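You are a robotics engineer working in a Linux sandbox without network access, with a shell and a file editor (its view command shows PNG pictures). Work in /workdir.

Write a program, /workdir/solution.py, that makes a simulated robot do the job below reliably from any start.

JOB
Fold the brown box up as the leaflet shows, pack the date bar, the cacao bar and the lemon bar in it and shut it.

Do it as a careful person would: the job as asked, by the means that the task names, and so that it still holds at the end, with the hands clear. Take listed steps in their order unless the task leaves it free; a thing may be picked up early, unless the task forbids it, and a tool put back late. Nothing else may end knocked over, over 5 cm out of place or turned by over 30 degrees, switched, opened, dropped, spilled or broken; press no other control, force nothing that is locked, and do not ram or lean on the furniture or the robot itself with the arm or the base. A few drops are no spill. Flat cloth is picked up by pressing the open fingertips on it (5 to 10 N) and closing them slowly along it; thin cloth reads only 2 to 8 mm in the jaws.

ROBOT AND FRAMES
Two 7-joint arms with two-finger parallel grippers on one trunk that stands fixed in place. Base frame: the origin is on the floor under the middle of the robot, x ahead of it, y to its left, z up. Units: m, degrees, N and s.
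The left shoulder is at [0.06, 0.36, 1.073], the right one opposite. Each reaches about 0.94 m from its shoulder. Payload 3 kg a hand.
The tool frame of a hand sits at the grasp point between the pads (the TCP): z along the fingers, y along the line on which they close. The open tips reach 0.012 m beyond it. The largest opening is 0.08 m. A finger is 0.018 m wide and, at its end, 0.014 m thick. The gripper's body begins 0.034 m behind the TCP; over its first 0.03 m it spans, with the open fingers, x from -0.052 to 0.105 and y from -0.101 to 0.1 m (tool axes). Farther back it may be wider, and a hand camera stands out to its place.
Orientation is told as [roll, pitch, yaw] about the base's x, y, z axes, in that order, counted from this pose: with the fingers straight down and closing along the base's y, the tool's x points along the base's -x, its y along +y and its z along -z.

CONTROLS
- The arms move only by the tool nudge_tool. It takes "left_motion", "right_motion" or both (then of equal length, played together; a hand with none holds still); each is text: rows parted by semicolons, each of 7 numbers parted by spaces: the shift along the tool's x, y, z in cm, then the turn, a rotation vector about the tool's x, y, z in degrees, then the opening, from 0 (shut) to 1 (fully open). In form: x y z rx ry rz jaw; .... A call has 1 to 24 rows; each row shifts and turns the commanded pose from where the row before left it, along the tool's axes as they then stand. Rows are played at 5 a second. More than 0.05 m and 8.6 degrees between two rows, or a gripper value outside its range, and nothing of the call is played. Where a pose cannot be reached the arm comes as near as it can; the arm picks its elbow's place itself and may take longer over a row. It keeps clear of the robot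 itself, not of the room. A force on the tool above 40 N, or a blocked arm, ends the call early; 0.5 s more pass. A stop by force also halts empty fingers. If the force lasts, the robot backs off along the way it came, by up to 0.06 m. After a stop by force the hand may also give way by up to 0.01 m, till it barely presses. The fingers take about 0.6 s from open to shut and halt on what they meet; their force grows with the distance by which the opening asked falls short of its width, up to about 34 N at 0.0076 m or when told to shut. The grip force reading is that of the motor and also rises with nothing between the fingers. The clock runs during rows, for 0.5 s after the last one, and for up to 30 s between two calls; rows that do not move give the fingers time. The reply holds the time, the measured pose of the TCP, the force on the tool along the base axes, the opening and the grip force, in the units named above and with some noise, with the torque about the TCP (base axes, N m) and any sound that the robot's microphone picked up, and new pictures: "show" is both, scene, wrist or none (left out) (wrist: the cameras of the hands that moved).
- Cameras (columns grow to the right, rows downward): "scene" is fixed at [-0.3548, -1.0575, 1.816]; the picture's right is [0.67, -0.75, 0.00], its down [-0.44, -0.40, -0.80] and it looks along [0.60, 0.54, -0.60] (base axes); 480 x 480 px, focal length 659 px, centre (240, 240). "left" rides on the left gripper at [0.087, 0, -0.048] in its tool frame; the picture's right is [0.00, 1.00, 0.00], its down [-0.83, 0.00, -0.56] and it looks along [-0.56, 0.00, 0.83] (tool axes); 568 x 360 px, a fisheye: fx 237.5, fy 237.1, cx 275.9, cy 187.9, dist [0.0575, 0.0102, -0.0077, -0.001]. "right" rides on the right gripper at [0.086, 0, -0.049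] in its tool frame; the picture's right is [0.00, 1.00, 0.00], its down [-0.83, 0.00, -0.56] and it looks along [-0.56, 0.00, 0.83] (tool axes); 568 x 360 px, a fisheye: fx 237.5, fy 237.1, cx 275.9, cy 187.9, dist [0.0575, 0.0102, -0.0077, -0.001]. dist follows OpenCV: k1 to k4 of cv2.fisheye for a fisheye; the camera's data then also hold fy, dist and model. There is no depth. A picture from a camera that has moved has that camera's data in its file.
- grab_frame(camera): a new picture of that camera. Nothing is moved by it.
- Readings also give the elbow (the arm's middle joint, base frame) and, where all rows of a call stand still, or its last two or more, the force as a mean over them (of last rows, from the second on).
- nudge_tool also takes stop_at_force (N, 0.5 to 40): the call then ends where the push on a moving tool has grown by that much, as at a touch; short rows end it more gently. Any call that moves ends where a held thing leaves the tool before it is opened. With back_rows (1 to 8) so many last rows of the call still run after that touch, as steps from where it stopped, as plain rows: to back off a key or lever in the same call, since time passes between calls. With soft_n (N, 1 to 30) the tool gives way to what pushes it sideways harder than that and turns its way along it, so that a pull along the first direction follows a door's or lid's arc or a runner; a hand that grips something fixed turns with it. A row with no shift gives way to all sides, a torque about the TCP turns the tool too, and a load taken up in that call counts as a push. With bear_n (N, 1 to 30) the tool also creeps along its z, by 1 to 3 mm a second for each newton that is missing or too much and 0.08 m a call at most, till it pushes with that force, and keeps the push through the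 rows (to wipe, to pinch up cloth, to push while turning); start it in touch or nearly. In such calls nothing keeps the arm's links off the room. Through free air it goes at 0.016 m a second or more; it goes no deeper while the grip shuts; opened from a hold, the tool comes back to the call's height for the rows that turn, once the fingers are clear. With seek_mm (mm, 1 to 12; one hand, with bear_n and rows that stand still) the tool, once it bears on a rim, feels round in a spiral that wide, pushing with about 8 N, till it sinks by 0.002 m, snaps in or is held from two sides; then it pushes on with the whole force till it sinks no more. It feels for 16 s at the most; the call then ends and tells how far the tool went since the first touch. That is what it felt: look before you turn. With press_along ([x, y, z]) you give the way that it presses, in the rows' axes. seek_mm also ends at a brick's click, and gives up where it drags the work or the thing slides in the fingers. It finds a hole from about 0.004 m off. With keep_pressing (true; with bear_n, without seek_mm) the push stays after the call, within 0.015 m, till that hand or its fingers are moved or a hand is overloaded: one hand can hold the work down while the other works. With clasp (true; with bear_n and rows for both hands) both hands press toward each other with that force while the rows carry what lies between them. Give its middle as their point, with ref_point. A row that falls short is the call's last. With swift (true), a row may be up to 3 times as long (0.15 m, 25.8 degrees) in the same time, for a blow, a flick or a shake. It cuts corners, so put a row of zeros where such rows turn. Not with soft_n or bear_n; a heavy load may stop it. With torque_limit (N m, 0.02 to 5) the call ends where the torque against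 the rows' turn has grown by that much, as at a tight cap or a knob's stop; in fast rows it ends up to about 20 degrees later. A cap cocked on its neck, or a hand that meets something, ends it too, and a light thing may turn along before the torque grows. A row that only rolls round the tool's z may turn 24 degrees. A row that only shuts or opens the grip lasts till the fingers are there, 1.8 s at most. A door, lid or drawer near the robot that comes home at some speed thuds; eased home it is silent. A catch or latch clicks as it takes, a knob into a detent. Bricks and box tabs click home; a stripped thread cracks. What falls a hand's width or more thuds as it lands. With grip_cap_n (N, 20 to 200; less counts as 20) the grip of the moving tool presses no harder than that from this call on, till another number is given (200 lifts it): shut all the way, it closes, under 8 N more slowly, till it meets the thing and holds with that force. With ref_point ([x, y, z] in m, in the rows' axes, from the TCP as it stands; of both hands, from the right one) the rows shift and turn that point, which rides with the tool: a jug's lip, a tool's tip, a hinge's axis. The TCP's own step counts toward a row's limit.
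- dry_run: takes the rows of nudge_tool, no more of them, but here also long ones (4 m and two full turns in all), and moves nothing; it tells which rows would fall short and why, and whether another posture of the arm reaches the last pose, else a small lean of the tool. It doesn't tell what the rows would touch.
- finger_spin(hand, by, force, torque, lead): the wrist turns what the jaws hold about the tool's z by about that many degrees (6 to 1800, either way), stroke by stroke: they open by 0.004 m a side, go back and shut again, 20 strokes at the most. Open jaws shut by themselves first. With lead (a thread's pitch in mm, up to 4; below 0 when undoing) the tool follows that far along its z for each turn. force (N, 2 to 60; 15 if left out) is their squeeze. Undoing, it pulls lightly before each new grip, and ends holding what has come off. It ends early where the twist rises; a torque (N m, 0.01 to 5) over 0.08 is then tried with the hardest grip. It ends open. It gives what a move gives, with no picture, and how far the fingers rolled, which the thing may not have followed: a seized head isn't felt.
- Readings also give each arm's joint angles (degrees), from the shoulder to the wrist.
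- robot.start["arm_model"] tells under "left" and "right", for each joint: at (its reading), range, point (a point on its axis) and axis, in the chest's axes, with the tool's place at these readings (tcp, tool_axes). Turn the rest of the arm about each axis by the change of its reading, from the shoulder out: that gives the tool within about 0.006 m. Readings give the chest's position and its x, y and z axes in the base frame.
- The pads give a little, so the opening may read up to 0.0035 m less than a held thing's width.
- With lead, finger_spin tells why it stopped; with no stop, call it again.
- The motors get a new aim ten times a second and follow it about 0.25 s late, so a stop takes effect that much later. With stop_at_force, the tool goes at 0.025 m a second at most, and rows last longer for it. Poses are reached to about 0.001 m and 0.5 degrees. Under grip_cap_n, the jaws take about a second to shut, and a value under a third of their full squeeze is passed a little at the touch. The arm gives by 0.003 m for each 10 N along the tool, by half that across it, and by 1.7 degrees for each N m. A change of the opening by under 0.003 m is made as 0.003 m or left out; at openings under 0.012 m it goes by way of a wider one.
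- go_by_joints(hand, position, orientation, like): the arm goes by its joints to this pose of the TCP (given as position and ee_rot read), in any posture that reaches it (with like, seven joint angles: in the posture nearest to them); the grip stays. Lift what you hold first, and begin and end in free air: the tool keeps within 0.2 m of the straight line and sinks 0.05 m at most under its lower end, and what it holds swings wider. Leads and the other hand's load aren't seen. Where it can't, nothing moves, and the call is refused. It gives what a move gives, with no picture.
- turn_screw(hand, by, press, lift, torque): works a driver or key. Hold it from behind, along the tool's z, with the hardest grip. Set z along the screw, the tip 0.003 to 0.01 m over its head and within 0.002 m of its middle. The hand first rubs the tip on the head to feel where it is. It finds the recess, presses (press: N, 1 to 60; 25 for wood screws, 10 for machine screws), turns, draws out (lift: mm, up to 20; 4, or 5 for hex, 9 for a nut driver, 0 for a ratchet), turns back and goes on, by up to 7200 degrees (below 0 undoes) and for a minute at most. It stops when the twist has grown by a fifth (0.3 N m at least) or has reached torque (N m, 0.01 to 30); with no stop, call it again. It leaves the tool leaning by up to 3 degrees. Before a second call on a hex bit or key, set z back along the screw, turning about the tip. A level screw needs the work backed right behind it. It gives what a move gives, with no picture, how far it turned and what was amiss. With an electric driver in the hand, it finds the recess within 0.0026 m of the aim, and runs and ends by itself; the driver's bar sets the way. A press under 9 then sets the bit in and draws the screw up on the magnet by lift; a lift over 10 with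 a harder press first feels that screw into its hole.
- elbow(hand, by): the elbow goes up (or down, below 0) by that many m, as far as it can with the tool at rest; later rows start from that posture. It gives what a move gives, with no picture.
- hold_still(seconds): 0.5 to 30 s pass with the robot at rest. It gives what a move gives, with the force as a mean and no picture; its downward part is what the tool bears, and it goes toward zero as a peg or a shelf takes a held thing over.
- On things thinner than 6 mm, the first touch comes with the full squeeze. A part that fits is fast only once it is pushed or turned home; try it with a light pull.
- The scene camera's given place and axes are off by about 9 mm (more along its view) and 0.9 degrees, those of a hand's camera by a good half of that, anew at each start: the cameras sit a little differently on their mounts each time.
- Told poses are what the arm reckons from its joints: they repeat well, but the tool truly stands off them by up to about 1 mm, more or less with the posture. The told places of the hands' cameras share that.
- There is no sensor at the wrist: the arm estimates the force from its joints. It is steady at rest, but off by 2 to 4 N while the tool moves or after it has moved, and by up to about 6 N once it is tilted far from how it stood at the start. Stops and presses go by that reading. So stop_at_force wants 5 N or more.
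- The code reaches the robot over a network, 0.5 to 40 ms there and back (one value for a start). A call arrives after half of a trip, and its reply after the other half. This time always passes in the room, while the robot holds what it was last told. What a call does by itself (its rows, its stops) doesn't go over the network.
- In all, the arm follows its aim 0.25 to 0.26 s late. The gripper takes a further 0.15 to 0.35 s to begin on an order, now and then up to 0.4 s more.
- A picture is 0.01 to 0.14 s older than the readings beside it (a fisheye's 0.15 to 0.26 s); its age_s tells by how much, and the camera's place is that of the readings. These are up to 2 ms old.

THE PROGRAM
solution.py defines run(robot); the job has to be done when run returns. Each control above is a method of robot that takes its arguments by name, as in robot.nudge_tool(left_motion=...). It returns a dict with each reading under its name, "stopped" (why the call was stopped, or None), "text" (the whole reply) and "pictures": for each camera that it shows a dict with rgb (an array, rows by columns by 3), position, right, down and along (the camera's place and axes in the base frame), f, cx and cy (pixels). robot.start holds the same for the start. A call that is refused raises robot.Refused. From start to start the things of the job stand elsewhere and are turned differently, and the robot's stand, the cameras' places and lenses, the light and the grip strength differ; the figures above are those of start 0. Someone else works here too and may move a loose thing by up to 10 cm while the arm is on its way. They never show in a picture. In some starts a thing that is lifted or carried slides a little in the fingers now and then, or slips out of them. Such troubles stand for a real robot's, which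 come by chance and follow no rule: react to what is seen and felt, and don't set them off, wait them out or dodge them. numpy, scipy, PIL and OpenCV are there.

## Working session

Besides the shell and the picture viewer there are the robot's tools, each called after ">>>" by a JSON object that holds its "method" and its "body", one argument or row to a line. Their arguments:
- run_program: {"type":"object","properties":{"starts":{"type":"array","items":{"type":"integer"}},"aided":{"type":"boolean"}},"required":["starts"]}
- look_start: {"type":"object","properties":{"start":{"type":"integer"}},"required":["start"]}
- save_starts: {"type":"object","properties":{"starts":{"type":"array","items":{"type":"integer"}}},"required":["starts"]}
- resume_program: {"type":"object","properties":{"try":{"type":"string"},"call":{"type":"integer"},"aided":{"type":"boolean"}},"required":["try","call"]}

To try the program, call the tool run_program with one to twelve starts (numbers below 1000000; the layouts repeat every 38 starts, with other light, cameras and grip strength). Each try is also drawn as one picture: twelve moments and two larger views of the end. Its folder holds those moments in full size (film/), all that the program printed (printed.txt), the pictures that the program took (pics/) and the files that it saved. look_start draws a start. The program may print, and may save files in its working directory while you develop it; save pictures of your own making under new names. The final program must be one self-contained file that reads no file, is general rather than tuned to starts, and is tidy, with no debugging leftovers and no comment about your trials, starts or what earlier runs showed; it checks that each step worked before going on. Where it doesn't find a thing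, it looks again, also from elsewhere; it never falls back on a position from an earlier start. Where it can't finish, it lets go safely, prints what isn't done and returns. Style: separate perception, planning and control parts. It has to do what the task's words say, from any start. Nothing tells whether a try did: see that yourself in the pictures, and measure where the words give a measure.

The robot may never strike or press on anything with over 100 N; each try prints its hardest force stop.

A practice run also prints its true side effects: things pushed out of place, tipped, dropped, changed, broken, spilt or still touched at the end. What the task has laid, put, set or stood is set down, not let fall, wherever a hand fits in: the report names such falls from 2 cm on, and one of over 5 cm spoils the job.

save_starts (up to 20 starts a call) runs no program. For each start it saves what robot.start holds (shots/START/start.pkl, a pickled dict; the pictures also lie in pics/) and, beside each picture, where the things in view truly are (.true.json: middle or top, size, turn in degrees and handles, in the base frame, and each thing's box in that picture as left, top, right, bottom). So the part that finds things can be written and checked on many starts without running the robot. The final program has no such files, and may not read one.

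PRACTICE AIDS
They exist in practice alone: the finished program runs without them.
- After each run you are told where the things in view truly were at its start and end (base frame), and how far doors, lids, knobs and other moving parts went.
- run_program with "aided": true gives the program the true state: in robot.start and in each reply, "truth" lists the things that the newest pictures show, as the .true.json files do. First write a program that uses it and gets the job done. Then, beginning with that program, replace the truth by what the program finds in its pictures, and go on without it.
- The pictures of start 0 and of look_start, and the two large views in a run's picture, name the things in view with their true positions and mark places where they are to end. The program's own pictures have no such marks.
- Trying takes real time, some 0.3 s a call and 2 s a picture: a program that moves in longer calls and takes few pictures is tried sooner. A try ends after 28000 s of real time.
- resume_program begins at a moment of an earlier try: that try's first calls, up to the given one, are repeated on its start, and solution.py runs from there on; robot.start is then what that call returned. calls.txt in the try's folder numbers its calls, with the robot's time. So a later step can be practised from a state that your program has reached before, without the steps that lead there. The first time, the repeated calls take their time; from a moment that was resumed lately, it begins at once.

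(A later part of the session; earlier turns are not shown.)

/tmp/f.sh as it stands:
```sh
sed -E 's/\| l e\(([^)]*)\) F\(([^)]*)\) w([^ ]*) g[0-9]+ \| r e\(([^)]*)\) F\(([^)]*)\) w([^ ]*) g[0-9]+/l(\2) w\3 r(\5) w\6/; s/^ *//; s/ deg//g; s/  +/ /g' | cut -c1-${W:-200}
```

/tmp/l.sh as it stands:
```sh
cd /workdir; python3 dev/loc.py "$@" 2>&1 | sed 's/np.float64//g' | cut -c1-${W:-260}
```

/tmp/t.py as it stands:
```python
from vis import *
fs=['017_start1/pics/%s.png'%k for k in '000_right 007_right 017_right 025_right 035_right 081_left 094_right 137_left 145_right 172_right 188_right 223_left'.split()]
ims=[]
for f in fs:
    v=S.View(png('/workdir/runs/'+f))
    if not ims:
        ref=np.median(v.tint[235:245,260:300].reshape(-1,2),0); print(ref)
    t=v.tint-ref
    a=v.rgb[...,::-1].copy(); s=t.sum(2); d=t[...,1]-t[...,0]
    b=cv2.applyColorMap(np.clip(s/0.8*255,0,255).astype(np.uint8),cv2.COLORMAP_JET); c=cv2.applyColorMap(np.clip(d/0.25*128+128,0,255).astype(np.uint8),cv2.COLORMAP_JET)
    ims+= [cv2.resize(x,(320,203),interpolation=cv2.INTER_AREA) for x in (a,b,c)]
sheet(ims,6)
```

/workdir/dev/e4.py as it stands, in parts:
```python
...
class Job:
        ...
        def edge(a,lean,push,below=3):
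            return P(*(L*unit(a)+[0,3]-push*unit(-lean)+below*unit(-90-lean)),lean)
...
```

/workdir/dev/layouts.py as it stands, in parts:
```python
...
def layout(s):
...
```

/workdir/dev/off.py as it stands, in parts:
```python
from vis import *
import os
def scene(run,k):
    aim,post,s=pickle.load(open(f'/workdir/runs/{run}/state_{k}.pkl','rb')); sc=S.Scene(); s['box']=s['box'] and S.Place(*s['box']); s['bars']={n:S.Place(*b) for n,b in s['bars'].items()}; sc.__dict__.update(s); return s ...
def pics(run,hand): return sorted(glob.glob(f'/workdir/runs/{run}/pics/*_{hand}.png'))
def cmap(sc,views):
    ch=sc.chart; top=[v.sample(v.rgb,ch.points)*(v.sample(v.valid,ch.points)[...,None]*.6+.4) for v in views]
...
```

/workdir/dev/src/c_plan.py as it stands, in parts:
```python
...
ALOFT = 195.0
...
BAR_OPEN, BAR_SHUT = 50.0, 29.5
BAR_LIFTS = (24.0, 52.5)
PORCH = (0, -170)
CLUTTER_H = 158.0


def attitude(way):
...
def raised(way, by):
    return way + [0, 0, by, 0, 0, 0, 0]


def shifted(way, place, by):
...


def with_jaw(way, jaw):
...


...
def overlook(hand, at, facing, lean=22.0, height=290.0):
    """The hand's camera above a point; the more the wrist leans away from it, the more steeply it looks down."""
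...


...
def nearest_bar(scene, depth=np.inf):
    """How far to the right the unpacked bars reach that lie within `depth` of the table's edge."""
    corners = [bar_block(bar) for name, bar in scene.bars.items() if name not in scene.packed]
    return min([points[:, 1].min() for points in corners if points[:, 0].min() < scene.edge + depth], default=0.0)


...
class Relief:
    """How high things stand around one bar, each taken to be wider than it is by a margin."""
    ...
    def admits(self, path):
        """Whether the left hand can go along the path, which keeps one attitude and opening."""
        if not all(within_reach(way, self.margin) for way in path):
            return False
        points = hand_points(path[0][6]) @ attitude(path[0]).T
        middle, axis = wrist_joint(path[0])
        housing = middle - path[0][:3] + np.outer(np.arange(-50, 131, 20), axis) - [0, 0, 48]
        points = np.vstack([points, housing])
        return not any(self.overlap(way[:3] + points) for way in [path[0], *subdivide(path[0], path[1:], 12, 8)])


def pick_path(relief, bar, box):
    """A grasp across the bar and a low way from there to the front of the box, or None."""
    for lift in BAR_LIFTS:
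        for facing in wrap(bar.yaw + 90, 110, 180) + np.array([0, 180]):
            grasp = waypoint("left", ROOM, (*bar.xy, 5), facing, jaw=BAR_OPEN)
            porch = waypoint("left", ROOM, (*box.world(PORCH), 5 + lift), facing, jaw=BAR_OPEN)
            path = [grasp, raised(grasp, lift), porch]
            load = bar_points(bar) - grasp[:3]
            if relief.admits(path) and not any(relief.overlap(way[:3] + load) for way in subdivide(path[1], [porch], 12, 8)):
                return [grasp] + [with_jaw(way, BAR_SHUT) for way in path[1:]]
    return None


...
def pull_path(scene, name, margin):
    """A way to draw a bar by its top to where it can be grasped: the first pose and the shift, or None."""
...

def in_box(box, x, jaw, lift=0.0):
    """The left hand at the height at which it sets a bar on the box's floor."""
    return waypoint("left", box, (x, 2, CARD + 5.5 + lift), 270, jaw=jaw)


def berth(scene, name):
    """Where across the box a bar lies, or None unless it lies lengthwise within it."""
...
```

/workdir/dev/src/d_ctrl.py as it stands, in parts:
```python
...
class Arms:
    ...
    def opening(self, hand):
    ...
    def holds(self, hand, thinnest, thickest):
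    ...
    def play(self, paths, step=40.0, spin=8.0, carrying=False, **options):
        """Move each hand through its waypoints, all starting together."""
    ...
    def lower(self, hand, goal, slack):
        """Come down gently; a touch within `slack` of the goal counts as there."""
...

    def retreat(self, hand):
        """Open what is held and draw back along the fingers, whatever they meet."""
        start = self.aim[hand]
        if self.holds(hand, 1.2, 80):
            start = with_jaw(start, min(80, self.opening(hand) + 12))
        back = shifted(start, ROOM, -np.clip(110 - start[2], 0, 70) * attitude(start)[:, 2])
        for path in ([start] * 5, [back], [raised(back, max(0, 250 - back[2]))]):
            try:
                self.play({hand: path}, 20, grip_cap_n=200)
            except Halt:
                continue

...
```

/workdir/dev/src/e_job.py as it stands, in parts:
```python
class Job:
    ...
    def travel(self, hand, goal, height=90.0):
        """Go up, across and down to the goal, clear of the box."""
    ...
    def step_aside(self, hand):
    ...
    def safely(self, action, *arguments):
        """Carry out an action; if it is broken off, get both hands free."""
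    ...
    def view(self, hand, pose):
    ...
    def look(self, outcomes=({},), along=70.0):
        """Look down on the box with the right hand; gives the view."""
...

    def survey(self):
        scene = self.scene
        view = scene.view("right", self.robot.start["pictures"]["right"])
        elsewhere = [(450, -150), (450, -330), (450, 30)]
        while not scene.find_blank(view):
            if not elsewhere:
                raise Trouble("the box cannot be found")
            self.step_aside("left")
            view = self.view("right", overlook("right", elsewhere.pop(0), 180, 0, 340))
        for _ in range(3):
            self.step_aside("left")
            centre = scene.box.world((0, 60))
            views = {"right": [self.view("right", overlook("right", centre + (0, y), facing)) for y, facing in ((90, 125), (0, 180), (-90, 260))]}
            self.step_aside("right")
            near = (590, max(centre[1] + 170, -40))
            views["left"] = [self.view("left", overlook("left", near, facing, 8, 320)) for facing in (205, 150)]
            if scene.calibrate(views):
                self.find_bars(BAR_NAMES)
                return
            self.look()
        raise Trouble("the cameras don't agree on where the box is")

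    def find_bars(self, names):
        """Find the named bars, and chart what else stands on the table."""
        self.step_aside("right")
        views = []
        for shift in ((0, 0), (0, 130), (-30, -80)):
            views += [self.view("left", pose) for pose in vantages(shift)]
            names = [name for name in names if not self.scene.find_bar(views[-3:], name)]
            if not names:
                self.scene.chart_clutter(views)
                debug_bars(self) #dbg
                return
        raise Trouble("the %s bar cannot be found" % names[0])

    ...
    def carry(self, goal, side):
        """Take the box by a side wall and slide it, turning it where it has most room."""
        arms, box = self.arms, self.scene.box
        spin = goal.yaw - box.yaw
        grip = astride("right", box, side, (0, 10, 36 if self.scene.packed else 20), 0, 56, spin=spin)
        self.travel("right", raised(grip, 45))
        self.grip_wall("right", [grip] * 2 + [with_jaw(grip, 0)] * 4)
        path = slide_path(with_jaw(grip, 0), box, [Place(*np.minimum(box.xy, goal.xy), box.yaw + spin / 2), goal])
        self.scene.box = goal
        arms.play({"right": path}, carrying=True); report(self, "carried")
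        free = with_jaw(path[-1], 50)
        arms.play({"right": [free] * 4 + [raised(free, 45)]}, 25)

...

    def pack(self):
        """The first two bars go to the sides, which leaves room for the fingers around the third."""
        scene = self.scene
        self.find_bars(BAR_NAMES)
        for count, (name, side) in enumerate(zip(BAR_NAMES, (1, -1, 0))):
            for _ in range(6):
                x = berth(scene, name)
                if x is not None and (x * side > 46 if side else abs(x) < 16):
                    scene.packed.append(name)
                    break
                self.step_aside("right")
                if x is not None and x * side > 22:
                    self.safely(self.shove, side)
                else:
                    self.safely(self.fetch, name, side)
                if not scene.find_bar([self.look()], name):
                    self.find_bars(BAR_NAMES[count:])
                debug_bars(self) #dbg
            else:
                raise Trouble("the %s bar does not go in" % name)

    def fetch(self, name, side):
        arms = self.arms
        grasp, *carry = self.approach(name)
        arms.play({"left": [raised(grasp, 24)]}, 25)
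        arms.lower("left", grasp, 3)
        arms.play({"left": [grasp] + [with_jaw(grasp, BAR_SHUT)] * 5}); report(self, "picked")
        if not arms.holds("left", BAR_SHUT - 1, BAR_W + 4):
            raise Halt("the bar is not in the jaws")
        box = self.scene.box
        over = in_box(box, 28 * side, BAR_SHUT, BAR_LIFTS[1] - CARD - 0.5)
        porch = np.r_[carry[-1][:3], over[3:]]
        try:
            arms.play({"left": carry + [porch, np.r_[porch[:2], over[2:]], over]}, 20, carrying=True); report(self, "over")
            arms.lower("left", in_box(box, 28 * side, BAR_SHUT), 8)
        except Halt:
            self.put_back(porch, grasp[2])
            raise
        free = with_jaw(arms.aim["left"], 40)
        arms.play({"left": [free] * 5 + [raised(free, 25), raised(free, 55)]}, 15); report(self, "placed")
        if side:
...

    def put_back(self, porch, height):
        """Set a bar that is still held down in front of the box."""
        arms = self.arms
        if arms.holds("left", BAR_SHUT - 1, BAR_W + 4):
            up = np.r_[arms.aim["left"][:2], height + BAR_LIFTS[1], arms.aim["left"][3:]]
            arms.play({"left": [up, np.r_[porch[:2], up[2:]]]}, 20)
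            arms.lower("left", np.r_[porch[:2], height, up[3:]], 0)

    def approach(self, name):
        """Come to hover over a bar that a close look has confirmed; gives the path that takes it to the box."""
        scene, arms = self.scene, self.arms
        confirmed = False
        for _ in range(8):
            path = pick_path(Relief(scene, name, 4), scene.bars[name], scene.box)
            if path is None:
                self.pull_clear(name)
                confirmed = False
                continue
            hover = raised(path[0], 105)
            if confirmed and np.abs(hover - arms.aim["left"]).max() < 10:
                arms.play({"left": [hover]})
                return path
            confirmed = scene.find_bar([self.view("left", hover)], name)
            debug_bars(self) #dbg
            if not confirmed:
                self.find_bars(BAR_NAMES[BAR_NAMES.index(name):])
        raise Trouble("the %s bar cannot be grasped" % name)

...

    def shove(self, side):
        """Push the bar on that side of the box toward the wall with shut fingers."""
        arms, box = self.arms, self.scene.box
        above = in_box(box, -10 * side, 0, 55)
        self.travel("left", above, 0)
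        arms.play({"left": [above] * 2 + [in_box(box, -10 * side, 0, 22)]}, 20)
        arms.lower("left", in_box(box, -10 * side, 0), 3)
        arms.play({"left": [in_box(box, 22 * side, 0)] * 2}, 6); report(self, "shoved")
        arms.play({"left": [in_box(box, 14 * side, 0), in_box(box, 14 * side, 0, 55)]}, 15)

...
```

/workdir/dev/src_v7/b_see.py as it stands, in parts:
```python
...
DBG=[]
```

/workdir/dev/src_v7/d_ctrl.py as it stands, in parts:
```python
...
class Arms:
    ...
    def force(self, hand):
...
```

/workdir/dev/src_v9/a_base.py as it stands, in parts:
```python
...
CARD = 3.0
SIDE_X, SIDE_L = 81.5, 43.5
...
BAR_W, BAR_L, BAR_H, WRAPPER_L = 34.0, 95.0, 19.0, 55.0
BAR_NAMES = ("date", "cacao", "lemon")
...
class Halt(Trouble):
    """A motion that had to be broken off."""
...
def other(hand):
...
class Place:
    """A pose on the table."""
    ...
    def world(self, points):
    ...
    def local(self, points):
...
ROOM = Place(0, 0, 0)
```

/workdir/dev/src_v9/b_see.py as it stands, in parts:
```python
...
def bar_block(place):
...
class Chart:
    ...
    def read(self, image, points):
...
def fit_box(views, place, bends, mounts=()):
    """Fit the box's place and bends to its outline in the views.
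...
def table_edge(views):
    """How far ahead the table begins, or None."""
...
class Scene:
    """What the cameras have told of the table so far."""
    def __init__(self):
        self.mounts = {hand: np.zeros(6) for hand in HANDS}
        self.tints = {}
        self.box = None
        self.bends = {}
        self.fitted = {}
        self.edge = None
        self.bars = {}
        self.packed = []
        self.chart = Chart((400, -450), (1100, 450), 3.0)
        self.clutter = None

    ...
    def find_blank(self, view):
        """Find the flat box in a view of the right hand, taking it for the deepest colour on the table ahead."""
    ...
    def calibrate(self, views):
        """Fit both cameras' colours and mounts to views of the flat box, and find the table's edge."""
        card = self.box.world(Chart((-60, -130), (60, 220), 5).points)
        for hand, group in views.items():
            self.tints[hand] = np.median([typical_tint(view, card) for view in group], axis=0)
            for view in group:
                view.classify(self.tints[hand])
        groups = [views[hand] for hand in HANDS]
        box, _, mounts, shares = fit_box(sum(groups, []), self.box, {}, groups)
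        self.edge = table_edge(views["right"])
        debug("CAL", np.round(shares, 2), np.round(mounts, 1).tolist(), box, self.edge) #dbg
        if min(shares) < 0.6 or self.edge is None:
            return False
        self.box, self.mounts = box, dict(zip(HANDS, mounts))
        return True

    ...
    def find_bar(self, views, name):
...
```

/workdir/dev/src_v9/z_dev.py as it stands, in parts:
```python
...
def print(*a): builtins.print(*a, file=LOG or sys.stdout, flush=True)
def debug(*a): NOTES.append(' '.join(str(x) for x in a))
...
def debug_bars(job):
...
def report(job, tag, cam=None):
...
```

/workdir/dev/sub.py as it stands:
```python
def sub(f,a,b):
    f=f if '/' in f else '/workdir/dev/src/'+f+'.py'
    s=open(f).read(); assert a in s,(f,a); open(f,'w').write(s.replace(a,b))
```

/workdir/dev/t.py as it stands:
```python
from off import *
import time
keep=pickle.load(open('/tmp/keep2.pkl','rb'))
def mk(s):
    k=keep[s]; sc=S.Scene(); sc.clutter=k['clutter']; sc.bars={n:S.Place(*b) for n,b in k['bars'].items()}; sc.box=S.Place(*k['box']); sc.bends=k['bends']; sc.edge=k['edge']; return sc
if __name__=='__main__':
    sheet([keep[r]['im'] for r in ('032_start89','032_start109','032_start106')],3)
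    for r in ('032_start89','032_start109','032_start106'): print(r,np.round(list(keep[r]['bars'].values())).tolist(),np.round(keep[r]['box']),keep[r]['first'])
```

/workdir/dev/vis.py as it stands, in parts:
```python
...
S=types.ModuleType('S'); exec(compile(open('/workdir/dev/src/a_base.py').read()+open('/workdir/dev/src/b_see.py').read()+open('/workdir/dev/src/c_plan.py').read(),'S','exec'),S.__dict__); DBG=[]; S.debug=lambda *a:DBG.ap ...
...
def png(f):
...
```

View /workdir/dev/v/a.png

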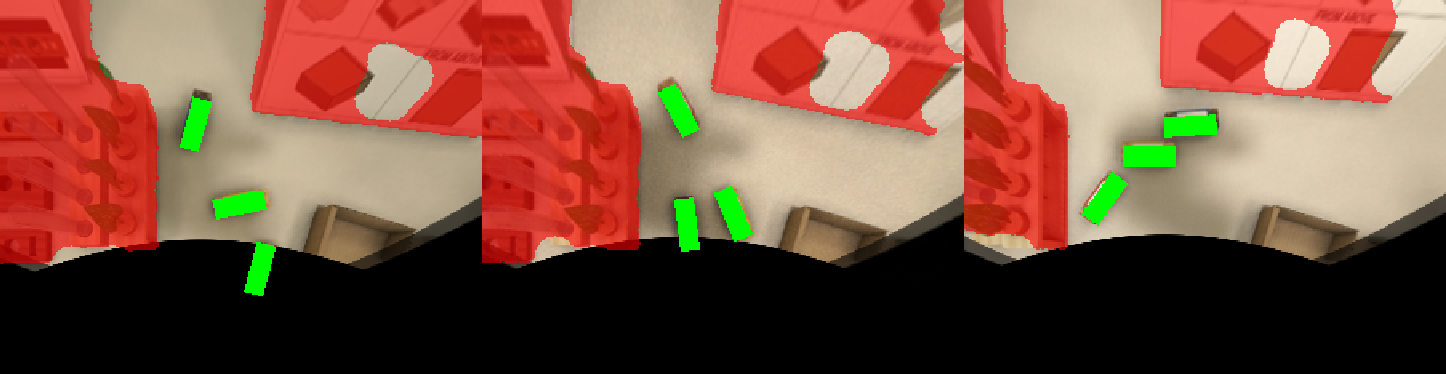

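```bash
cd /workdir/dev; export OMP_NUM_THREADS=1; cat > t2.py <<'EOF'
from t import *
def policy(sc):
    out=[]; left=[n for n in S.BAR_NAMES if n in sc.bars]
    while left:
        t=time.time(); got=None
        for n in left:
            if S.pick_path(S.Relief(sc,n,4),sc.bars[n],sc.box): got=(n,'pick'); break
        if not got:
            for m in (4,1,-3):
                for n in sorted(left,key=lambda n:sc.bars[n].xy[0]):
                    q=S.pull_path(sc,n,m)
                    if q: got=(n,'pull%d %s %s %.0fs'%(m,q[0][3:].round().astype(int).tolist(),q[1][:2].astype(int).tolist(),time.time()-t)); break
                if got: break
        if not got: out.append('FAIL %s'%[sc.bars[n] for n in left]); break
        out.append(got[0][0]+':'+got[1]); left.remove(got[0]); del sc.bars[got[0]]
    return out
if __name__=='__main__':
  for r in sorted(keep,key=lambda r:int(r.split('start')[1])%38):
    print(int(r.split('start')[1])%38,r,' | '.join(policy(mk(r))),flush=True)
EOF
time python3 t2.py
```

```text
1 030_start1 d:pick | c:pick | l:pick
1 031_start39 d:pick | c:pick | l:pick
3 030_start3 l:pick | d:pull4 [-165, -12, 0, 0] [0, -60] 0s | c:pull4 [-15, -6, -19, 0] [-60, 0] 0s
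3 032_start79 l:pick | d:pull4 [-165, -12, 0, 0] [0, -60] 0s | c:pull4 [-15, -6, -19, 0] [-60, 0] 0s
4 032_start80 c:pick | d:pull4 [-165, 0, -12, 0] [-30, -15] 0s | l:pull4 [-165, 9, -27, 0] [-90, -15] 1s
8 030_start8 d:pull4 [-135, -12, 0, 0] [-30, 0] 0s | c:pull4 [-165, -12, 0, 0] [-15, 15] 0s | l:pull4 [-195, 11, -33, 0] [-105, 15] 1s
8 031_start46 d:pull4 [-135, -12, 0, 0] [-30, 0] 0s | c:pull4 [-150, -12, 0, 0] [-15, 15] 0s | l:pull4 [-180, 11, -33, 0] [-120, 0] 1s
8 032_start84 d:pull4 [-60, -12, 0, 0] [-15, -15] 0s | c:pull4 [-165, -12, 0, 0] [-15, 15] 0s | l:pull4 [-195, 11, -33, 0] [-105, 15] 1s
11 030_start11 c:pick | d:pull4 [-45, -16, -12, 0] [-60, 0] 0s | l:pull4 [60, -4, -11, 0] [-30, -30] 0s
11 031_start49 c:pick | d:pull4 [-45, -19, -6, 0] [-60, 0] 0s | l:pull4 [60, -4, -11, 0] [-30, -30] 0s
11 032_start87 c:pick | l:pull4 [60, -4, -11, 0] [-30, -30] 0s | d:pull4 [-45, -19, -6, 0] [-60, 0] 0s
13 030_start13 d:pick | l:pick | c:pull4 [60, 9, -27, 0] [-120, -45] 2s
13 031_start51 d:pick | l:pick | c:pull1 [60, 21, -28, 0] [-120, -60] 4s
13 032_start89 d:pick | l:pick | c:pull1 [60, 21, -28, 0] [-120, -45] 4s
18 031_start56 d:pick | c:pick | l:pull4 [-195, 0, -28, 0] [-90, 0] 1s
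25 032_start101 d:pull4 [60, 16, -12, 0] [-30, -75] 1s | c:pull4 [-90, -12, 0, 0] [-30, 0] 0s | l:pull4 [-135, 9, -27, 0] [-90, -30] 1s
27 031_start65 l:pick | d:pull4 [45, -10, -7, 0] [0, -15] 0s | c:pull4 [-135, -7, -10, 0] [-30, 0] 0s
30 032_start106 d:pull4 [60, 12, -16, 0] [-15, -60] 0s | l:pull4 [-195, -7, -10, 0] [-15, 15] 0s | c:pull4 [-30, -21, -28, 0] [-105, 0] 0s
31 031_start69 d:pick | c:pull4 [60, -7, -10, 0] [-60, -45] 1s | l:pull4 [-195, -6, -19, 0] [-75, -15] 0s
32 031_start70 d:pull4 [-165, -12, 0, 0] [0, -30] 0s | l:pull4 [60, -7, -10, 0] [0, -45] 0s | c:pull4 [-150, 11, -33, 0] [-90, -30] 1s
32 032_start108 d:pull4 [-165, -12, 0, 0] [0, -30] 0s | l:pull4 [60, -7, -10, 0] [0, -45] 0s | c:pull4 [-150, 11, -33, 0] [-90, -30] 1s
33 031_start71 l:pick | c:pull4 [60, -10, -7, 0] [-15, -30] 0s | d:pull1 [60, 11, -33, 0] [-135, -45] 4s
33 032_start109 l:pick | c:pull4 [60, -10, -7, 0] [-15, -30] 0s | d:pull1 [60, 11, -33, 0] [-135, -45] 4s
34 031_start72 d:pick | l:pull4 [-90, -12, 0, 0] [-60, -15] 0s | c:pull4 [-135, 16, -23, 70] [-30, -90] 7s
34 032_start110 d:pick | l:pull4 [-90, -12, 0, 0] [-60, -15] 0s | c:pull4 [60, 21, -28, 70] [-30, -75] 5s
35 031_start73 d:pick | c:pick | l:pull-3 [60, 11, -33, 0] [-120, -30] 6s
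35 032_start111 d:pick | c:pull4 [-195, -7, -10, 0] [-15, 0] 0s | l:pull-3 [60, 11, -33, 0] [-120, -30] 6s
37 030_start37 d:pick | c:pull4 [60, -7, -10, 0] [0, -30] 0s | l:pull4 [-45, 21, -28, 0] [-120, -60] 2s
37 031_start75 d:pick | c:pull4 [60, -7, -10, 0] [0, -30] 0s | l:pull4 [-45, 21, -28, 0] [-120, -60] 2s
real	1m6.284s
user	1m5.930s
sys	0m0.072s
```

```bash
cd /workdir/dev; export OMP_NUM_THREADS=1; cp -r src src_v10; python3 -c "
from sub import sub
sub('c_plan','(12, 20, 28, 35)','(12, 20, 28, 35, 41)')"; cat > t3.py <<'EOF'
from t2 import *
for r in ('031_start51','032_start89','031_start71','032_start109','031_start72','032_start110','031_start73','032_start111'): print(r,' | '.join(policy(mk(r))),flush=True)
EOF
python3 t3.py; grep -A60 "^== 8" ../runs/032_start111/log.txt | grep -E "BARS|PULL|TROU|pressed|pulled|HALT" | W=200 bash /tmp/f.sh
```

```text
031_start51 d:pick | l:pick | c:pull1 [60, 13, -39, 0] [-120, -60] 5s
032_start89 d:pick | l:pick | c:pull1 [60, 13, -39, 0] [-120, -45] 5s
031_start71 l:pick | c:pull4 [60, -10, -7, 0] [-15, -30] 0s | d:pull1 [60, 11, -33, 0] [-135, -45] 5s
032_start109 l:pick | c:pull4 [60, -10, -7, 0] [-15, -30] 0s | d:pull4 [-135, 13, -39, 0] [-135, -45] 2s
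031_start72 d:pick | l:pull4 [-90, -12, 0, 0] [-60, -15] 0s | c:pull4 [-120, 33, -24, 70] [-45, -90] 7s
032_start110 d:pick | l:pull4 [-90, -12, 0, 0] [-60, -15] 0s | c:pull4 [60, 21, -28, 70] [-30, -75] 6s
031_start73 d:pick | c:pick | l:pull1 [60, 13, -39, 0] [-120, -30] 4s
032_start111 d:pick | c:pull4 [-195, -7, -10, 0] [-15, 0] 0s | l:pull4 [60, 13, -39, 0] [-120, -30] 2s
BARS d(612.5, -16.5, 147.0)e(0.5 -4.5 -1) c(764.0, 16.0, 114.0)e(1.0 -3.0 -2) l(871.5, 51.5, 7.5)e(0.5 0.5 2)
BARS d(609.5, -13.5, 147.0)e(-2.5 -1.5 -1) c(764.0, 16.0, 114.0)e(1.0 -3.0 -2) l(871.5, 51.5, 7.5)e(0.5 0.5 2)
BARS d(555.0, -169.5, 161.5)e(0.0 -2.5 -2) c(764.0, 16.0, 114.0)e(1.0 -3.0 -2) l(871.5, 51.5, 7.5)e(0.5 0.5 2)
pressed t 635.1 l(-1.6 0.7 6.1) w0.0 r(-0.4 0.4 0.1) w56.0
pulled t 636.1 l(-0.1 -1.0 5.7) w0.0 r(-0.6 0.4 0.2) w56.0
BARS d(555.0, -169.5, 161.5)e(0.0 -2.5 -2) c(748.0, 19.5, 115.5)e(0.0 0.5 -0) l(871.5, 51.5, 7.5)e(0.5 0.5 2)
. PULL cacao [ 766. 3. 30. -195. -7. -10. 0.] (749.0, 16.0, 114.0) ; c 1.23 0.22 (748.0, 19.5, 115.5)
BARS d(555.0, -169.5, 161.5)e(0.0 -2.5 -2) c(655.0, -199.0, 168.5)e(2.0 -1.0 0) l(871.5, 51.5, 7.5)e(0.5 0.5 2)
pressed t 694.7 l(-1.2 2.7 7.0) w0.0 r(0.3 1.3 0.2) w56.0
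pulled t 698.5 l(0.6 0.1 5.7) w0.0 r(0.3 0.9 -0.4) w56.0
BARS d(555.0, -169.5, 161.5)e(0.0 -2.5 -2) c(655.0, -199.0, 168.5)e(2.0 -1.0 0) l(751.5, 16.5, 4.5)e(-0.5 -4.5 0)
. PULL lemon [874. 80. 34. 60. 11. -33. 0.] (751.5, 21.5, 7.5) ; l 1.5 0.25 (751.5, 16.5, 4.5) ; l 1.5 0.25 (751.5, 16.0, 4.5)
BARS d(555.0, -169.5, 161.5)e(0.0 -2.5 -2) c(655.0, -199.0, 168.5)e(2.0 -1.0 0) l(605.0, -185.5, 163.0)e(0.0 -5.5 -1)
pressed t 759.3 l(0.3 -1.0 1.0) w0.0 r(-1.0 -2.0 0.6) w56.0
pressed t 760.1 l(-0.1 -0.8 0.0) w0.0 r(-2.5 -0.3 2.6) w56.0
pressed t 761.0 l(-0.6 -1.6 -0.5) w0.0 r(-4.2 -1.0 6.6) w56.0
```

```bash
cd /workdir/dev; export OMP_NUM_THREADS=1; ls ../runs/032_start92/pics | head -20 | tr '\n' ' '; cat > t4.py <<'EOF'
from off import *
for run in sorted(os.path.basename(r) for a in ('030','031','032') for r in glob.glob('/workdir/runs/%s_start*'%a)):
    R,L=pics(run,'right'),pics(run,'left'); R=[p for p in R if '000_' not in p]; L=[p for p in L if '000_' not in p]
    s=int(run.split('start')[1])
    if os.path.exists(f'/workdir/runs/{run}/state_1.pkl'): sc=scene(run,1)
    else:
        sc=S.Scene(); sc.box=S.Place(*layout(s%38)[0]); 
        sc.calibrate({'right':[sc.view('right',png(p)) for p in R[:3]],'left':[sc.view('left',png(p)) for p in L[:2]]})
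    r=[sc.view('right',png(p)) for p in R[:3]]; l=[sc.view('left',png(p)) for p in L[:2]]
    out=[]
    for v in (r,l,r+l):
        DBG.clear(); e=S.table_edge(v); out.append('%s/%d'%(e,DBG[-1][1]))
    print(run,s%38,sc.box,*out,flush=True)
EOF
python3 t4.py
```

```text
000_left.json 000_left.png 000_right.json 000_right.png 000_scene.json 000_scene.png 006_right.json 006_right.png 009_right.json 009_right.png 013_right.json 013_right.png 019_left.json 019_left.png 023_left.json 023_left.png 029_right.json 029_right.png 033_right.json 033_right.png 030_start1 1 (641.6, -162.0, 176.1 deg) 530.0/56 528.0/73 529.0/124
030_start11 11 (741.4, -162.9, 19.4 deg) 530.0/176 530.0/134 530.0/310
030_start13 13 (723.4, -226.2, 166.6 deg) 530.0/146 530.0/132 530.0/279
030_start3 3 (736.5, -271.3, 150.5 deg) 530.0/118 531.0/129 530.0/245
030_start37 37 (693.1, -138.3, -147.2 deg) 530.0/163 530.0/123 530.0/286
030_start8 8 (713.0, -127.9, -161.6 deg) 530.0/177 529.0/146 529.0/319
031_start39 1 (642.1, -162.5, 176.2 deg) 530.0/59 528.0/73 529.0/128
031_start46 8 (713.1, -128.7, -161.9 deg) 530.0/163 530.0/131 530.0/294
031_start49 11 (741.0, -163.4, 19.6 deg) 530.0/176 529.0/124 529.0/293
031_start51 13 (723.0, -226.5, 166.5 deg) 530.0/154 531.0/132 530.0/280
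031_start56 18 (710.9, -232.7, -178.6 deg) 530.0/149 530.0/144 530.0/293
031_start65 27 (697.5, -285.0, 18.3 deg) 530.0/149 530.0/120 530.0/269
031_start69 31 (678.2, -190.9, 162.0 deg) 531.0/90 530.0/116 531.0/205
031_start70 32 (697.9, -259.7, -19.2 deg) 530.0/167 529.0/138 529.0/304
031_start71 33 (702.2, -223.3, 175.3 deg) 530.0/158 529.0/136 530.0/290
031_start72 34 (720.2, -236.5, -175.1 deg) 531.0/139 530.0/135 530.0/272
031_start73 35 (690.5, -288.1, 160.0 deg) 530.0/103 532.0/114 531.0/207
031_start75 37 (692.1, -139.3, -146.9 deg) 529.0/164 528.0/129 529.0/289
032_start101 25 (694.0, -221.1, -175.8 deg) 529.0/149 529.0/142 529.0/291
032_start106 30 (711.3, -83.4, -179.9 deg) 531.0/184 530.0/131 531.0/315
032_start108 32 (696.8, -259.7, -19.3 deg) 529.0/175 529.0/142 529.0/317
032_start109 33 (701.5, -221.6, 175.1 deg) 530.0/151 530.0/136 530.0/287
032_start110 34 (719.3, -236.6, -175.2 deg) 529.0/135 529.0/137 529.0/271
032_start111 35 (691.4, -289.5, 160.6 deg) 530.0/98 529.0/133 530.0/225
032_start79 3 (736.5, -272.0, 150.5 deg) 530.0/120 531.0/126 530.0/239
032_start80 4 (693.4, -174.6, 157.3 deg) 530.0/108 529.0/117 530.0/216
032_start84 8 (712.3, -128.2, -161.6 deg) 529.0/181 528.0/144 529.0/319
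032_start87 11 (742.9, -160.1, 20.0 deg) 532.0/138 529.0/101 531.0/226
032_start89 13 (722.9, -225.7, 166.6 deg) 530.0/150 530.0/135 530.0/285
032_start92 16 (640.0, -278.0, 172.0 deg) None/35 527.0/84 526.0/99
```

```bash
cd /workdir/dev; cat > /tmp/e.py <<'EOF'
import sys; sys.path.insert(0,'/workdir/dev')
from sub import sub
import re
def cut(f,a,b,new):
    f='/workdir/dev/src/'+f+'.py'; s=open(f).read(); i=s.index(a); j=s.index(b,i); open(f,'w').write(s[:i]+new+s[j:])
sub('b_see','''        box, _, mounts, shares = fit_box(sum(groups, []), self.box, {}, groups)
        self.edge = table_edge(views["right"])
''','''        every = sum(groups, [])
        box, _, mounts, shares = fit_box(every, self.box, {}, groups)
        self.edge = table_edge(every)
''')
sub('b_see','        self.packed = []\n','        self.loose = list(BAR_NAMES)\n')
cut('e_job','    def survey(self):','    def find_bars(','''    def survey(self):
        scene = self.scene
        view = scene.view("right", self.robot.start["pictures"]["right"])
        elsewhere = [(450, -150), (450, -330), (450, 30), (490, -240)]
        while not (scene.find_blank(view) and self.calibrate()):
            if not elsewhere:
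                raise Trouble("the flat box cannot be made out")
            self.step_aside("left")
            view = self.view("right", overlook("right", elsewhere.pop(0), 180, 0, 340))
        self.find_bars()

    def calibrate(self):
        """Look at the flat box from several sides with both hands; tells whether the views agree."""
        centre = self.scene.box.world((0, 60))
        self.step_aside("left")
        right = [self.view("right", overlook("right", centre + (0, y), facing)) for y, facing in ((90, 125), (0, 180), (-90, 260))]
        self.step_aside("right")
        near = (590, max(centre[1] + 170, -40))
        left = [self.view("left", overlook("left", near, facing, 8, 320)) for facing in (205, 150)]
        return self.scene.calibrate({"left": left, "right": right})

''')
sub('e_job','''    def find_bars(self, names):
        """Find the named bars, and chart what else stands on the table."""
        self.step_aside("right")
        views = []
''','''    def find_bars(self):
        """Find the loose bars, and chart what else stands on the table."""
        self.step_aside("right")
        names, views = self.scene.loose, []
''')
sub('e_job','36 if self.scene.packed else 20','20 if self.scene.loose else 36')
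sub('c_plan','''    """How far to the right the unpacked bars reach that lie within `depth` of the table's edge."""
    corners = [bar_block(bar) for name, bar in scene.bars.items() if name not in scene.packed]
''','''    """How far to the right the loose bars reach that lie within `depth` of the table's edge."""
    corners = [bar_block(bar) for name, bar in scene.bars.items() if name in scene.loose]
''')
sub('c_plan','''                return [grasp] + [with_jaw(way, BAR_SHUT) for way in path[1:]]
''','''                return path
''')
sub('c_plan','''        points = np.vstack([points, housing])
''','''        points = np.vstack([points, housing]) - [0, 0, 3]
''')
sub('c_plan','''def in_box(box''','''def next_move(scene):
    """The first loose bar that can be got at, and either the path that takes it or the pull that frees it.

    A bar that lies askew in the box has to be put right before any other.
    """
    inside = np.abs(scene.box.local(scene.bars[scene.loose[0]].xy)).max() < SIDE_X
    for margin, name in product(MARGINS, scene.loose[:1] if inside else scene.loose):
        pick = pick_path(Relief(scene, name, MARGINS[0]), scene.bars[name], scene.box)
        pull = None if pick else pull_path(scene, name, margin)
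        if pick or pull:
            return name, pick, pull
    raise Trouble("the %s bar cannot be reached" % scene.loose[0])


def in_box(box''')
sub('c_plan','CLUTTER_H = 158.0\n','CLUTTER_H = 158.0\nMARGINS = (4, 1, -3)\n')
cut('e_job','    def pack(self):','    def put_back(','''    def pack(self):
        """The first two bars go to the sides, which leaves room for the fingers around the third."""
        scene = self.scene
        self.find_bars()
        for side in (1, -1, 0):
            for _ in range(6):
                x = berth(scene, scene.loose[0])
                if x is not None and (x * side > 46 if side else abs(x) < 16):
                    del scene.loose[0]
                    break
                self.step_aside("right")
                self.safely(self.shove if x is not None and x * side > 22 else self.fetch, side)
                if not scene.find_bar([self.look()], scene.loose[0]):
                    self.find_bars()
                debug_bars(self) #dbg
            else:
                raise Trouble("the %s bar does not go in" % scene.loose[0])

    def fetch(self, side):
        """Take a bar and set it down in the box, toward one side or in the middle."""
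        arms = self.arms
        grasp, *carry = self.approach()
        jaw = arms.least_order("left", BAR_SHUT)
        arms.play({"left": [raised(grasp, 24)]}, 25)
        arms.lower("left", grasp, 3)
        arms.play({"left": [grasp] + [with_jaw(grasp, jaw)] * 5}); report(self, "picked")
        if not arms.holds("left", BAR_SHUT - 1, BAR_W + 4):
            raise Halt("the bar is not in the jaws")
        box = self.scene.box
        carry = [with_jaw(way, jaw) for way in carry]
        over = in_box(box, 28 * side, jaw, BAR_LIFTS[1] - CARD - 0.5)
        porch = np.r_[carry[-1][:3], over[3:]]
        try:
            arms.play({"left": carry + [porch, np.r_[porch[:2], over[2:]], over]}, 20, carrying=True); report(self, "over")
            arms.lower("left", in_box(box, 28 * side, jaw), 8)
        except Halt:
            self.put_back(porch, grasp[2])
            raise
        free = with_jaw(arms.aim["left"], 40)
        arms.play({"left": [free] * 5 + [raised(free, 25), raised(free, 55)]}, 15); report(self, "placed")
        if side:
            self.shove(side)

''')
cut('e_job','    def approach(self','    def shove(','''    def approach(self):
        """Come to hover over a bar that a close look has confirmed; gives the path that takes it to the box."""
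        scene, arms = self.scene, self.arms
        confirmed = None
        for _ in range(10):
            name, pick, pull = next_move(scene)
            scene.loose.sort(key=lambda key: key != name)
            if pull:
                self.pull_clear(name, *pull)
                confirmed = None
                continue
            hover = raised(pick[0], 105)
            if confirmed == name and np.abs(hover - arms.aim["left"]).max() < 10:
                arms.play({"left": [hover]})
                return pick
            confirmed = name if scene.find_bar([self.view("left", hover)], name) else None
            debug_bars(self) #dbg
            if not confirmed:
                self.find_bars()
        raise Trouble("the %s bar cannot be grasped" % scene.loose[0])

    def pull_clear(self, name, start, shift):
        """Draw a bar by its top out of a place where the hand doesn't fit around it."""
        arms, bars = self.arms, self.scene.bars
        end, bars[name] = shifted(start, ROOM, shift), Place(*bars[name].xy + shift[:2], bars[name].yaw)
        debug("PULL", name, start.round(), bars[name]) #dbg
        self.travel("left", raised(start, 40), ALOFT)
        arms.lower("left", raised(start, 5), 0)
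        arms.play({"left": [start] * 2}, 3); report(self, "pressed")
        arms.play({"left": [end]}, 8); report(self, "pulled")
        arms.play({"left": [raised(end, 15)]})

''')
sub('d_ctrl','''    def retreat(self''','''    def least_order(self, hand, opening):
        """The least opening to ask for that sets the jaws, which go in whole steps, where this one does.

        Asked for nearly the width that they hold, they may shut with their full force. Tried in free air.
        """
        way = self.aim[hand]

        def reached(order):
            self.play({hand: [with_jaw(way, order)] * 3})
            reading = self.opening(hand)
            self.play({hand: [way] * 3})
            return reading

        step = reached(opening)
        for less in (0.5, 0.25, 0.125):
            if reached(opening - less) > step - 0.5:
                opening -= less
        debug("JAW", step, opening) #dbg
        return opening

    def retreat(self''')
EOF
python3 /tmp/e.py; grep -n "packed\|find_bars(" src/*.py | grep -v b_aid; export OMP_NUM_THREADS=1; cat > t2.py <<'EOF'
from t import *
class Trouble(Exception): pass
def policy(sc):
    out=[]
    while sc.loose:
        t=time.time()
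        try: n,pick,q=S.next_move(sc)
        except S.Trouble: out.append('FAIL %s'%[sc.bars[n] for n in sc.loose]); break
        m=[m for m in S.MARGINS if q and S.Relief(sc,n,m).admits([q[0],S.shifted(q[0],S.ROOM,q[1])])][:1]
        out.append(n[0]+':'+('pick' if pick else 'pull%s %s %s %.0fs'%(m,q[0][3:].round().astype(int).tolist(),q[1][:2].astype(int).tolist(),time.time()-t))); sc.loose.remove(n); del sc.bars[n]
    return out
if __name__=='__main__':
  for r in sorted(keep,key=lambda r:int(r.split('start')[1])%38):
    if not r.startswith('030'): print(int(r.split('start')[1])%38,r[9:],' | '.join(policy(mk(r))),flush=True)
EOF
python3 t2.py
```

```text
src/e_job.py:94:        self.find_bars()
src/e_job.py:106:    def find_bars(self):
src/e_job.py:331:        self.find_bars()
src/e_job.py:341:                    self.find_bars()
src/e_job.py:397:                self.find_bars()
1 39 d:pick | c:pick | l:pick
3 79 d:pull[4] [30, -4, -11, 0] [90, -60] 1s | c:pull[4] [-15, -6, -19, 0] [-60, 0] 0s | l:pick
4 80 d:pull[4] [-165, 0, -12, 0] [-30, -15] 0s | c:pick | l:pull[4] [-165, 9, -27, 0] [-90, -15] 1s
8 46 d:pull[4] [-135, -12, 0, 0] [-30, 0] 0s | c:pull[4] [-150, -12, 0, 0] [-15, 15] 0s | l:pull[4] [-180, 13, -39, 0] [-120, 0] 1s
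8 84 d:pull[4] [-60, -12, 0, 0] [-15, -15] 0s | c:pull[4] [-165, -12, 0, 0] [-15, 15] 0s | l:pull[4] [-195, 11, -33, 0] [-105, 15] 2s
11 49 d:pull[4] [-45, -19, -6, 0] [-60, 0] 0s | c:pick | l:pull[4] [60, -4, -11, 0] [-30, -30] 0s
11 87 d:pull[4] [-45, -19, -6, 0] [-60, 0] 0s | c:pick | l:pull[4] [60, -4, -11, 0] [-30, -30] 0s
13 51 d:pick | l:pick | c:pull[1] [60, 13, -39, 0] [-120, -60] 5s
13 89 d:pick | l:pick | c:pull[1] [60, 13, -39, 0] [-120, -45] 5s
18 56 d:pick | c:pick | l:pull[4] [-105, 0, -28, 0] [-90, 0] 1s
25 101 d:pull[4] [60, 16, -12, 0] [-30, -75] 1s | c:pull[4] [-90, -12, 0, 0] [-30, 0] 0s | l:pull[4] [-135, 9, -27, 0] [-90, -30] 1s
27 65 d:pull[4] [45, -10, -7, 0] [0, -15] 0s | c:pull[4] [-120, -7, -10, 0] [-30, 0] 0s | l:pick
30 106 d:pull[4] [60, 12, -16, 0] [-15, -60] 1s | l:pull[4] [-195, -4, -11, 0] [-15, 15] 3s | c:pull[4] [-195, -13, -39, 0] [-105, 0] 0s
31 69 d:pick | c:pull[4] [60, 0, -12, 0] [-60, -45] 1s | l:pull[4] [-195, -6, -19, 0] [-75, -15] 1s
32 70 d:pull[4] [-165, -12, 0, 0] [0, -30] 0s | c:pull[4] [-150, 11, -33, 0] [-135, -120] 1s | l:pull[4] [60, -4, -11, 0] [0, -45] 0s
32 108 d:pull[4] [-165, -12, 0, 0] [0, -30] 0s | c:pull[4] [-150, 11, -33, 0] [-135, -120] 1s | l:pull[4] [60, -4, -11, 0] [0, -45] 0s
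33 71 c:pull[4] [60, -10, -7, 0] [-45, -30] 3s | l:pick | d:pull[1] [60, 11, -33, 0] [-135, -45] 5s
33 109 c:pull[4] [60, -10, -7, 0] [-60, -45] 3s | d:pull[4] [-135, 13, -39, 0] [-255, -45] 2s | l:pick
34 72 d:pick | c:pull[4] [-120, 33, -24, 70] [-135, -90] 7s | l:pull[4] [-90, -12, 0, 0] [-60, -15] 0s
34 110 d:pick | c:pull[4] [-135, 24, -33, 70] [-15, -75] 7s | l:pull[4] [-90, -12, 0, 0] [-60, -15] 0s
35 73 d:pick | c:pick | l:pull[1] [60, 13, -39, 0] [-120, -30] 4s
35 111 d:pick | c:pull[4] [-195, -7, -10, 0] [-15, 0] 0s | l:pull[4] [60, 13, -39, 0] [-120, -30] 2s
37 75 d:pick | c:pull[4] [60, -4, -11, 0] [0, -30] 0s | l:pull[4] [-45, 21, -28, 0] [-120, -60] 3s
```

```bash
cd /workdir/dev; export OMP_NUM_THREADS=1; python3 -c "
from sub import sub
sub('c_plan','np.vstack([points, housing]) - [0, 0, 3]','np.vstack([points, housing])')
sub('c_plan','((18, -34), (31, -85))','((18, -31), (31, -85))')
"; cat > t3.py <<'EOF'
from t2 import *
sc=mk('031_start39')
for at in ((0,0,0),(10,5,40),(0,10,90),(-40,0,20)):
    sc.bars['date']=S.Place(*sc.box.world(at[:2]),sc.box.yaw+at[2])
    try: print(at,[x is not None for x in S.next_move(sc)])
    except Exception as e: print(at,e)
for r in ('031_start51','031_start71','031_start72','031_start73','032_start106'): print(r,' | '.join(policy(mk(r))),flush=True)
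EOF
python3 t3.py; ls /tmp/snap_1_*; cd /workdir; (time W=200 bash /tmp/l.sh 1 8 8 "verb=1") 2>&1 | W=170 bash /tmp/f.sh | tail -40
```

```text
(0, 0, 0) [True, True, False]
(10, 5, 40) [True, True, False]
(0, 10, 90) the date bar cannot be reached
(-40, 0, 20) the date bar cannot be reached
031_start51 d:pick | l:pick | c:pull[1] [60, 13, -39, 0] [-120, -60] 5s
031_start71 c:pull[4] [60, -10, -7, 0] [-30, -30] 4s | l:pick | d:pull[1] [60, 11, -33, 0] [-135, -45] 5s
031_start72 d:pick | c:pull[4] [-120, 33, -24, 70] [-90, -90] 8s | l:pull[4] [-90, -12, 0, 0] [-60, -15] 0s
031_start73 d:pick | c:pick | l:pull[1] [60, 13, -39, 0] [-120, -30] 4s
032_start106 d:pull[4] [60, 12, -16, 0] [-15, -60] 1s | l:pull[4] [-195, -7, -10, 0] [-15, 15] 4s | c:pull[4] [-30, -21, -28, 0] [-105, 0] 0s
/tmp/snap_1_0.pkl
/tmp/snap_1_1.pkl
/tmp/snap_1_10.pkl
/tmp/snap_1_11.pkl
/tmp/snap_1_12.pkl
/tmp/snap_1_13.pkl
/tmp/snap_1_2.pkl
/tmp/snap_1_3.pkl
/tmp/snap_1_4.pkl
/tmp/snap_1_5.pkl
/tmp/snap_1_6.pkl
/tmp/snap_1_7.pkl
/tmp/snap_1_8.pkl
/tmp/snap_1_9.pkl
Still running in the background as job /tmp/bash_jobs.1000/e88a1e90e26d (pid 11681).
```

```bash
cat /tmp/bash_jobs.1000/e88a1e90e26d/stdout | tail -5; ps aux --sort=-%cpu | head -4; grep -n "nudge_tool" -A45 /workdir/dev/sim.py | head -90
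```

```text
/tmp/snap_1_5.pkl
/tmp/snap_1_6.pkl
/tmp/snap_1_7.pkl
/tmp/snap_1_8.pkl
/tmp/snap_1_9.pkl
USER       PID %CPU %MEM    VSZ   RSS TTY      STAT START   TIME COMMAND
root      7450  0.5  0.0      0     0 ?        I    07:44   1:11 [kdamond.0]
206:    def nudge_tool(s,left_motion=None,right_motion=None,stop_at_force=None,show=None,grip_cap_n=None,**kw):
207-        s.calls+=1
208-        for at,*a in s.P.get('shove',[]):
209-            if at==s.calls: s.shove(*a); print('  > SHOVED',a)
210-        rows={h:[np.array(r.split(),float) for r in t.split(';')] for h,t in(('left',left_motion),('right',right_motion)) if t}
211-        N=len(next(iter(rows.values())))
212-        for h,rs in rows.items():
213-            if len(rs)!=N or N>24 or any(np.linalg.norm(r[:3])>5.0001 or np.linalg.norm(r[3:6])>(24 if not r[:5].any() else 8.6) or not 0<=r[6]<=1 for r in rs): raise Refused('bad rows')
214-            if grip_cap_n: s.cap[h]=min(34,grip_cap_n)
215-        W0={h:s.W[h][:3].copy() for h in H}; stopped=None; note=''; lat={h:s.rng.uniform(.15,.35)+(s.rng.random()<.1)*s.rng.uniform(0,.4) for h in H}
216-        for i in range(N):
217-            sub=2
218-            if stop_at_force: sub=max(2,*[int(np.ceil(np.linalg.norm(rs[i][:3])/.25)) for rs in rows.values()])
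219-            c0=dict(s.cmd)
220-            for h in rows:
221-                j=rows[h][i][6]*.08; last=s.jawq[h][-1][1] if s.jawq[h] else s.jaw[h]
222-                if abs(j-last)>.0015: s.jawq[h].append((s.d.time+lat[h],j))
223-            for k in range(1,sub+1):
224-                for h in rows:
225-                    r=rows[h][i]; p,R=c0[h]; s.cmd[h]=(p+R@r[:3]/100*k/sub,R@Rot.from_rotvec(r[3:6]*k/sub,degrees=True).as_matrix())
226-                    s.q[h],e,er=ik(h,s.q[h],*s.cmd[h],it=12); s.tgt[h]=fk(h,s.q[h])[:2]; s.stiff(h)
227-                    if (e>.001 or er>.5) and not note: note=f'\n{h} hand out of reach: row {i+1} short by {e:.3f} m {er:.1f} deg q {np.degrees(s.q[h]).round()}'
228-                    v=R@r[:3]
229-                    if np.linalg.norm(v)>0: s.bias[h]=-1.0*v/np.linalg.norm(v)+s.rng.normal(0,.4,3)
230-                s.tick()
231-                for h in rows:
232-                    if np.linalg.norm(s.W[h][:3])>40 or stop_at_force and np.linalg.norm(s.W[h][:3]-W0[h])>stop_at_force: stopped=f'stopped in row {i+1} ({h} hand): force {np.linalg.norm(s.W[h][:3]):.0f} N; the commanded pose is now the measured one'
233-                if stopped: break
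234-            if stopped:
235-                s.tick()
236-                for h in rows: s.cmd[h]=s.tgt[h]=s.meas(h)
237-                break
238-        for _ in range(5): s.tick()
239-        return s.reply(stopped,note)
240-    def hold_still(s,seconds):
241-        for _ in range(int(seconds*10)): s.tick()
242-        return s.reply()
243-    def grab_frame(s,camera): return dict(stopped=None,text='taken',truth=s.truth(),pictures={camera:s.picture(camera)})
244-    def dry_run(s,**k): return dict(text='n/a')
245-    def note(s,tag):
246-        if s.P.get('v'): print('        ',{k[0]+'|'+k[1]:round(float(v),1) for k,v in s.contacts().items() if v>.3 and 'table' not in k})
247-    def stage(s,k,name,state):
248-        if s.hist: print('   -- hand gap',s.gap,'arm gap',s.agap,'touch',s.touch,'maxF %.0f'%s.maxF)
249-        s.gap=(9,); s.agap=(999,); s.touch={}; s.maxF=0; h=s.hist; s.hist=[]; s.saved=state; s.start=dict(s.reply(),pictures=s.start['pictures'])
250-        import dill_lite; dill_lite.save(s,f'/tmp/snap_{s.sid}_{k}.pkl'); s.hist=h
251-    def summary(s): print('sim t %.1f calls %d  min arm gap %.3f (t=%.1f) maxF %.0f latched %s'%(s.d.time,s.calls,s.minarm,getattr(s,'minarm_t',0),s.maxF,s.latched),'\n odd touches',s.touch,'\n',{k:float(v) for k,v in s.angles().items()})
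```

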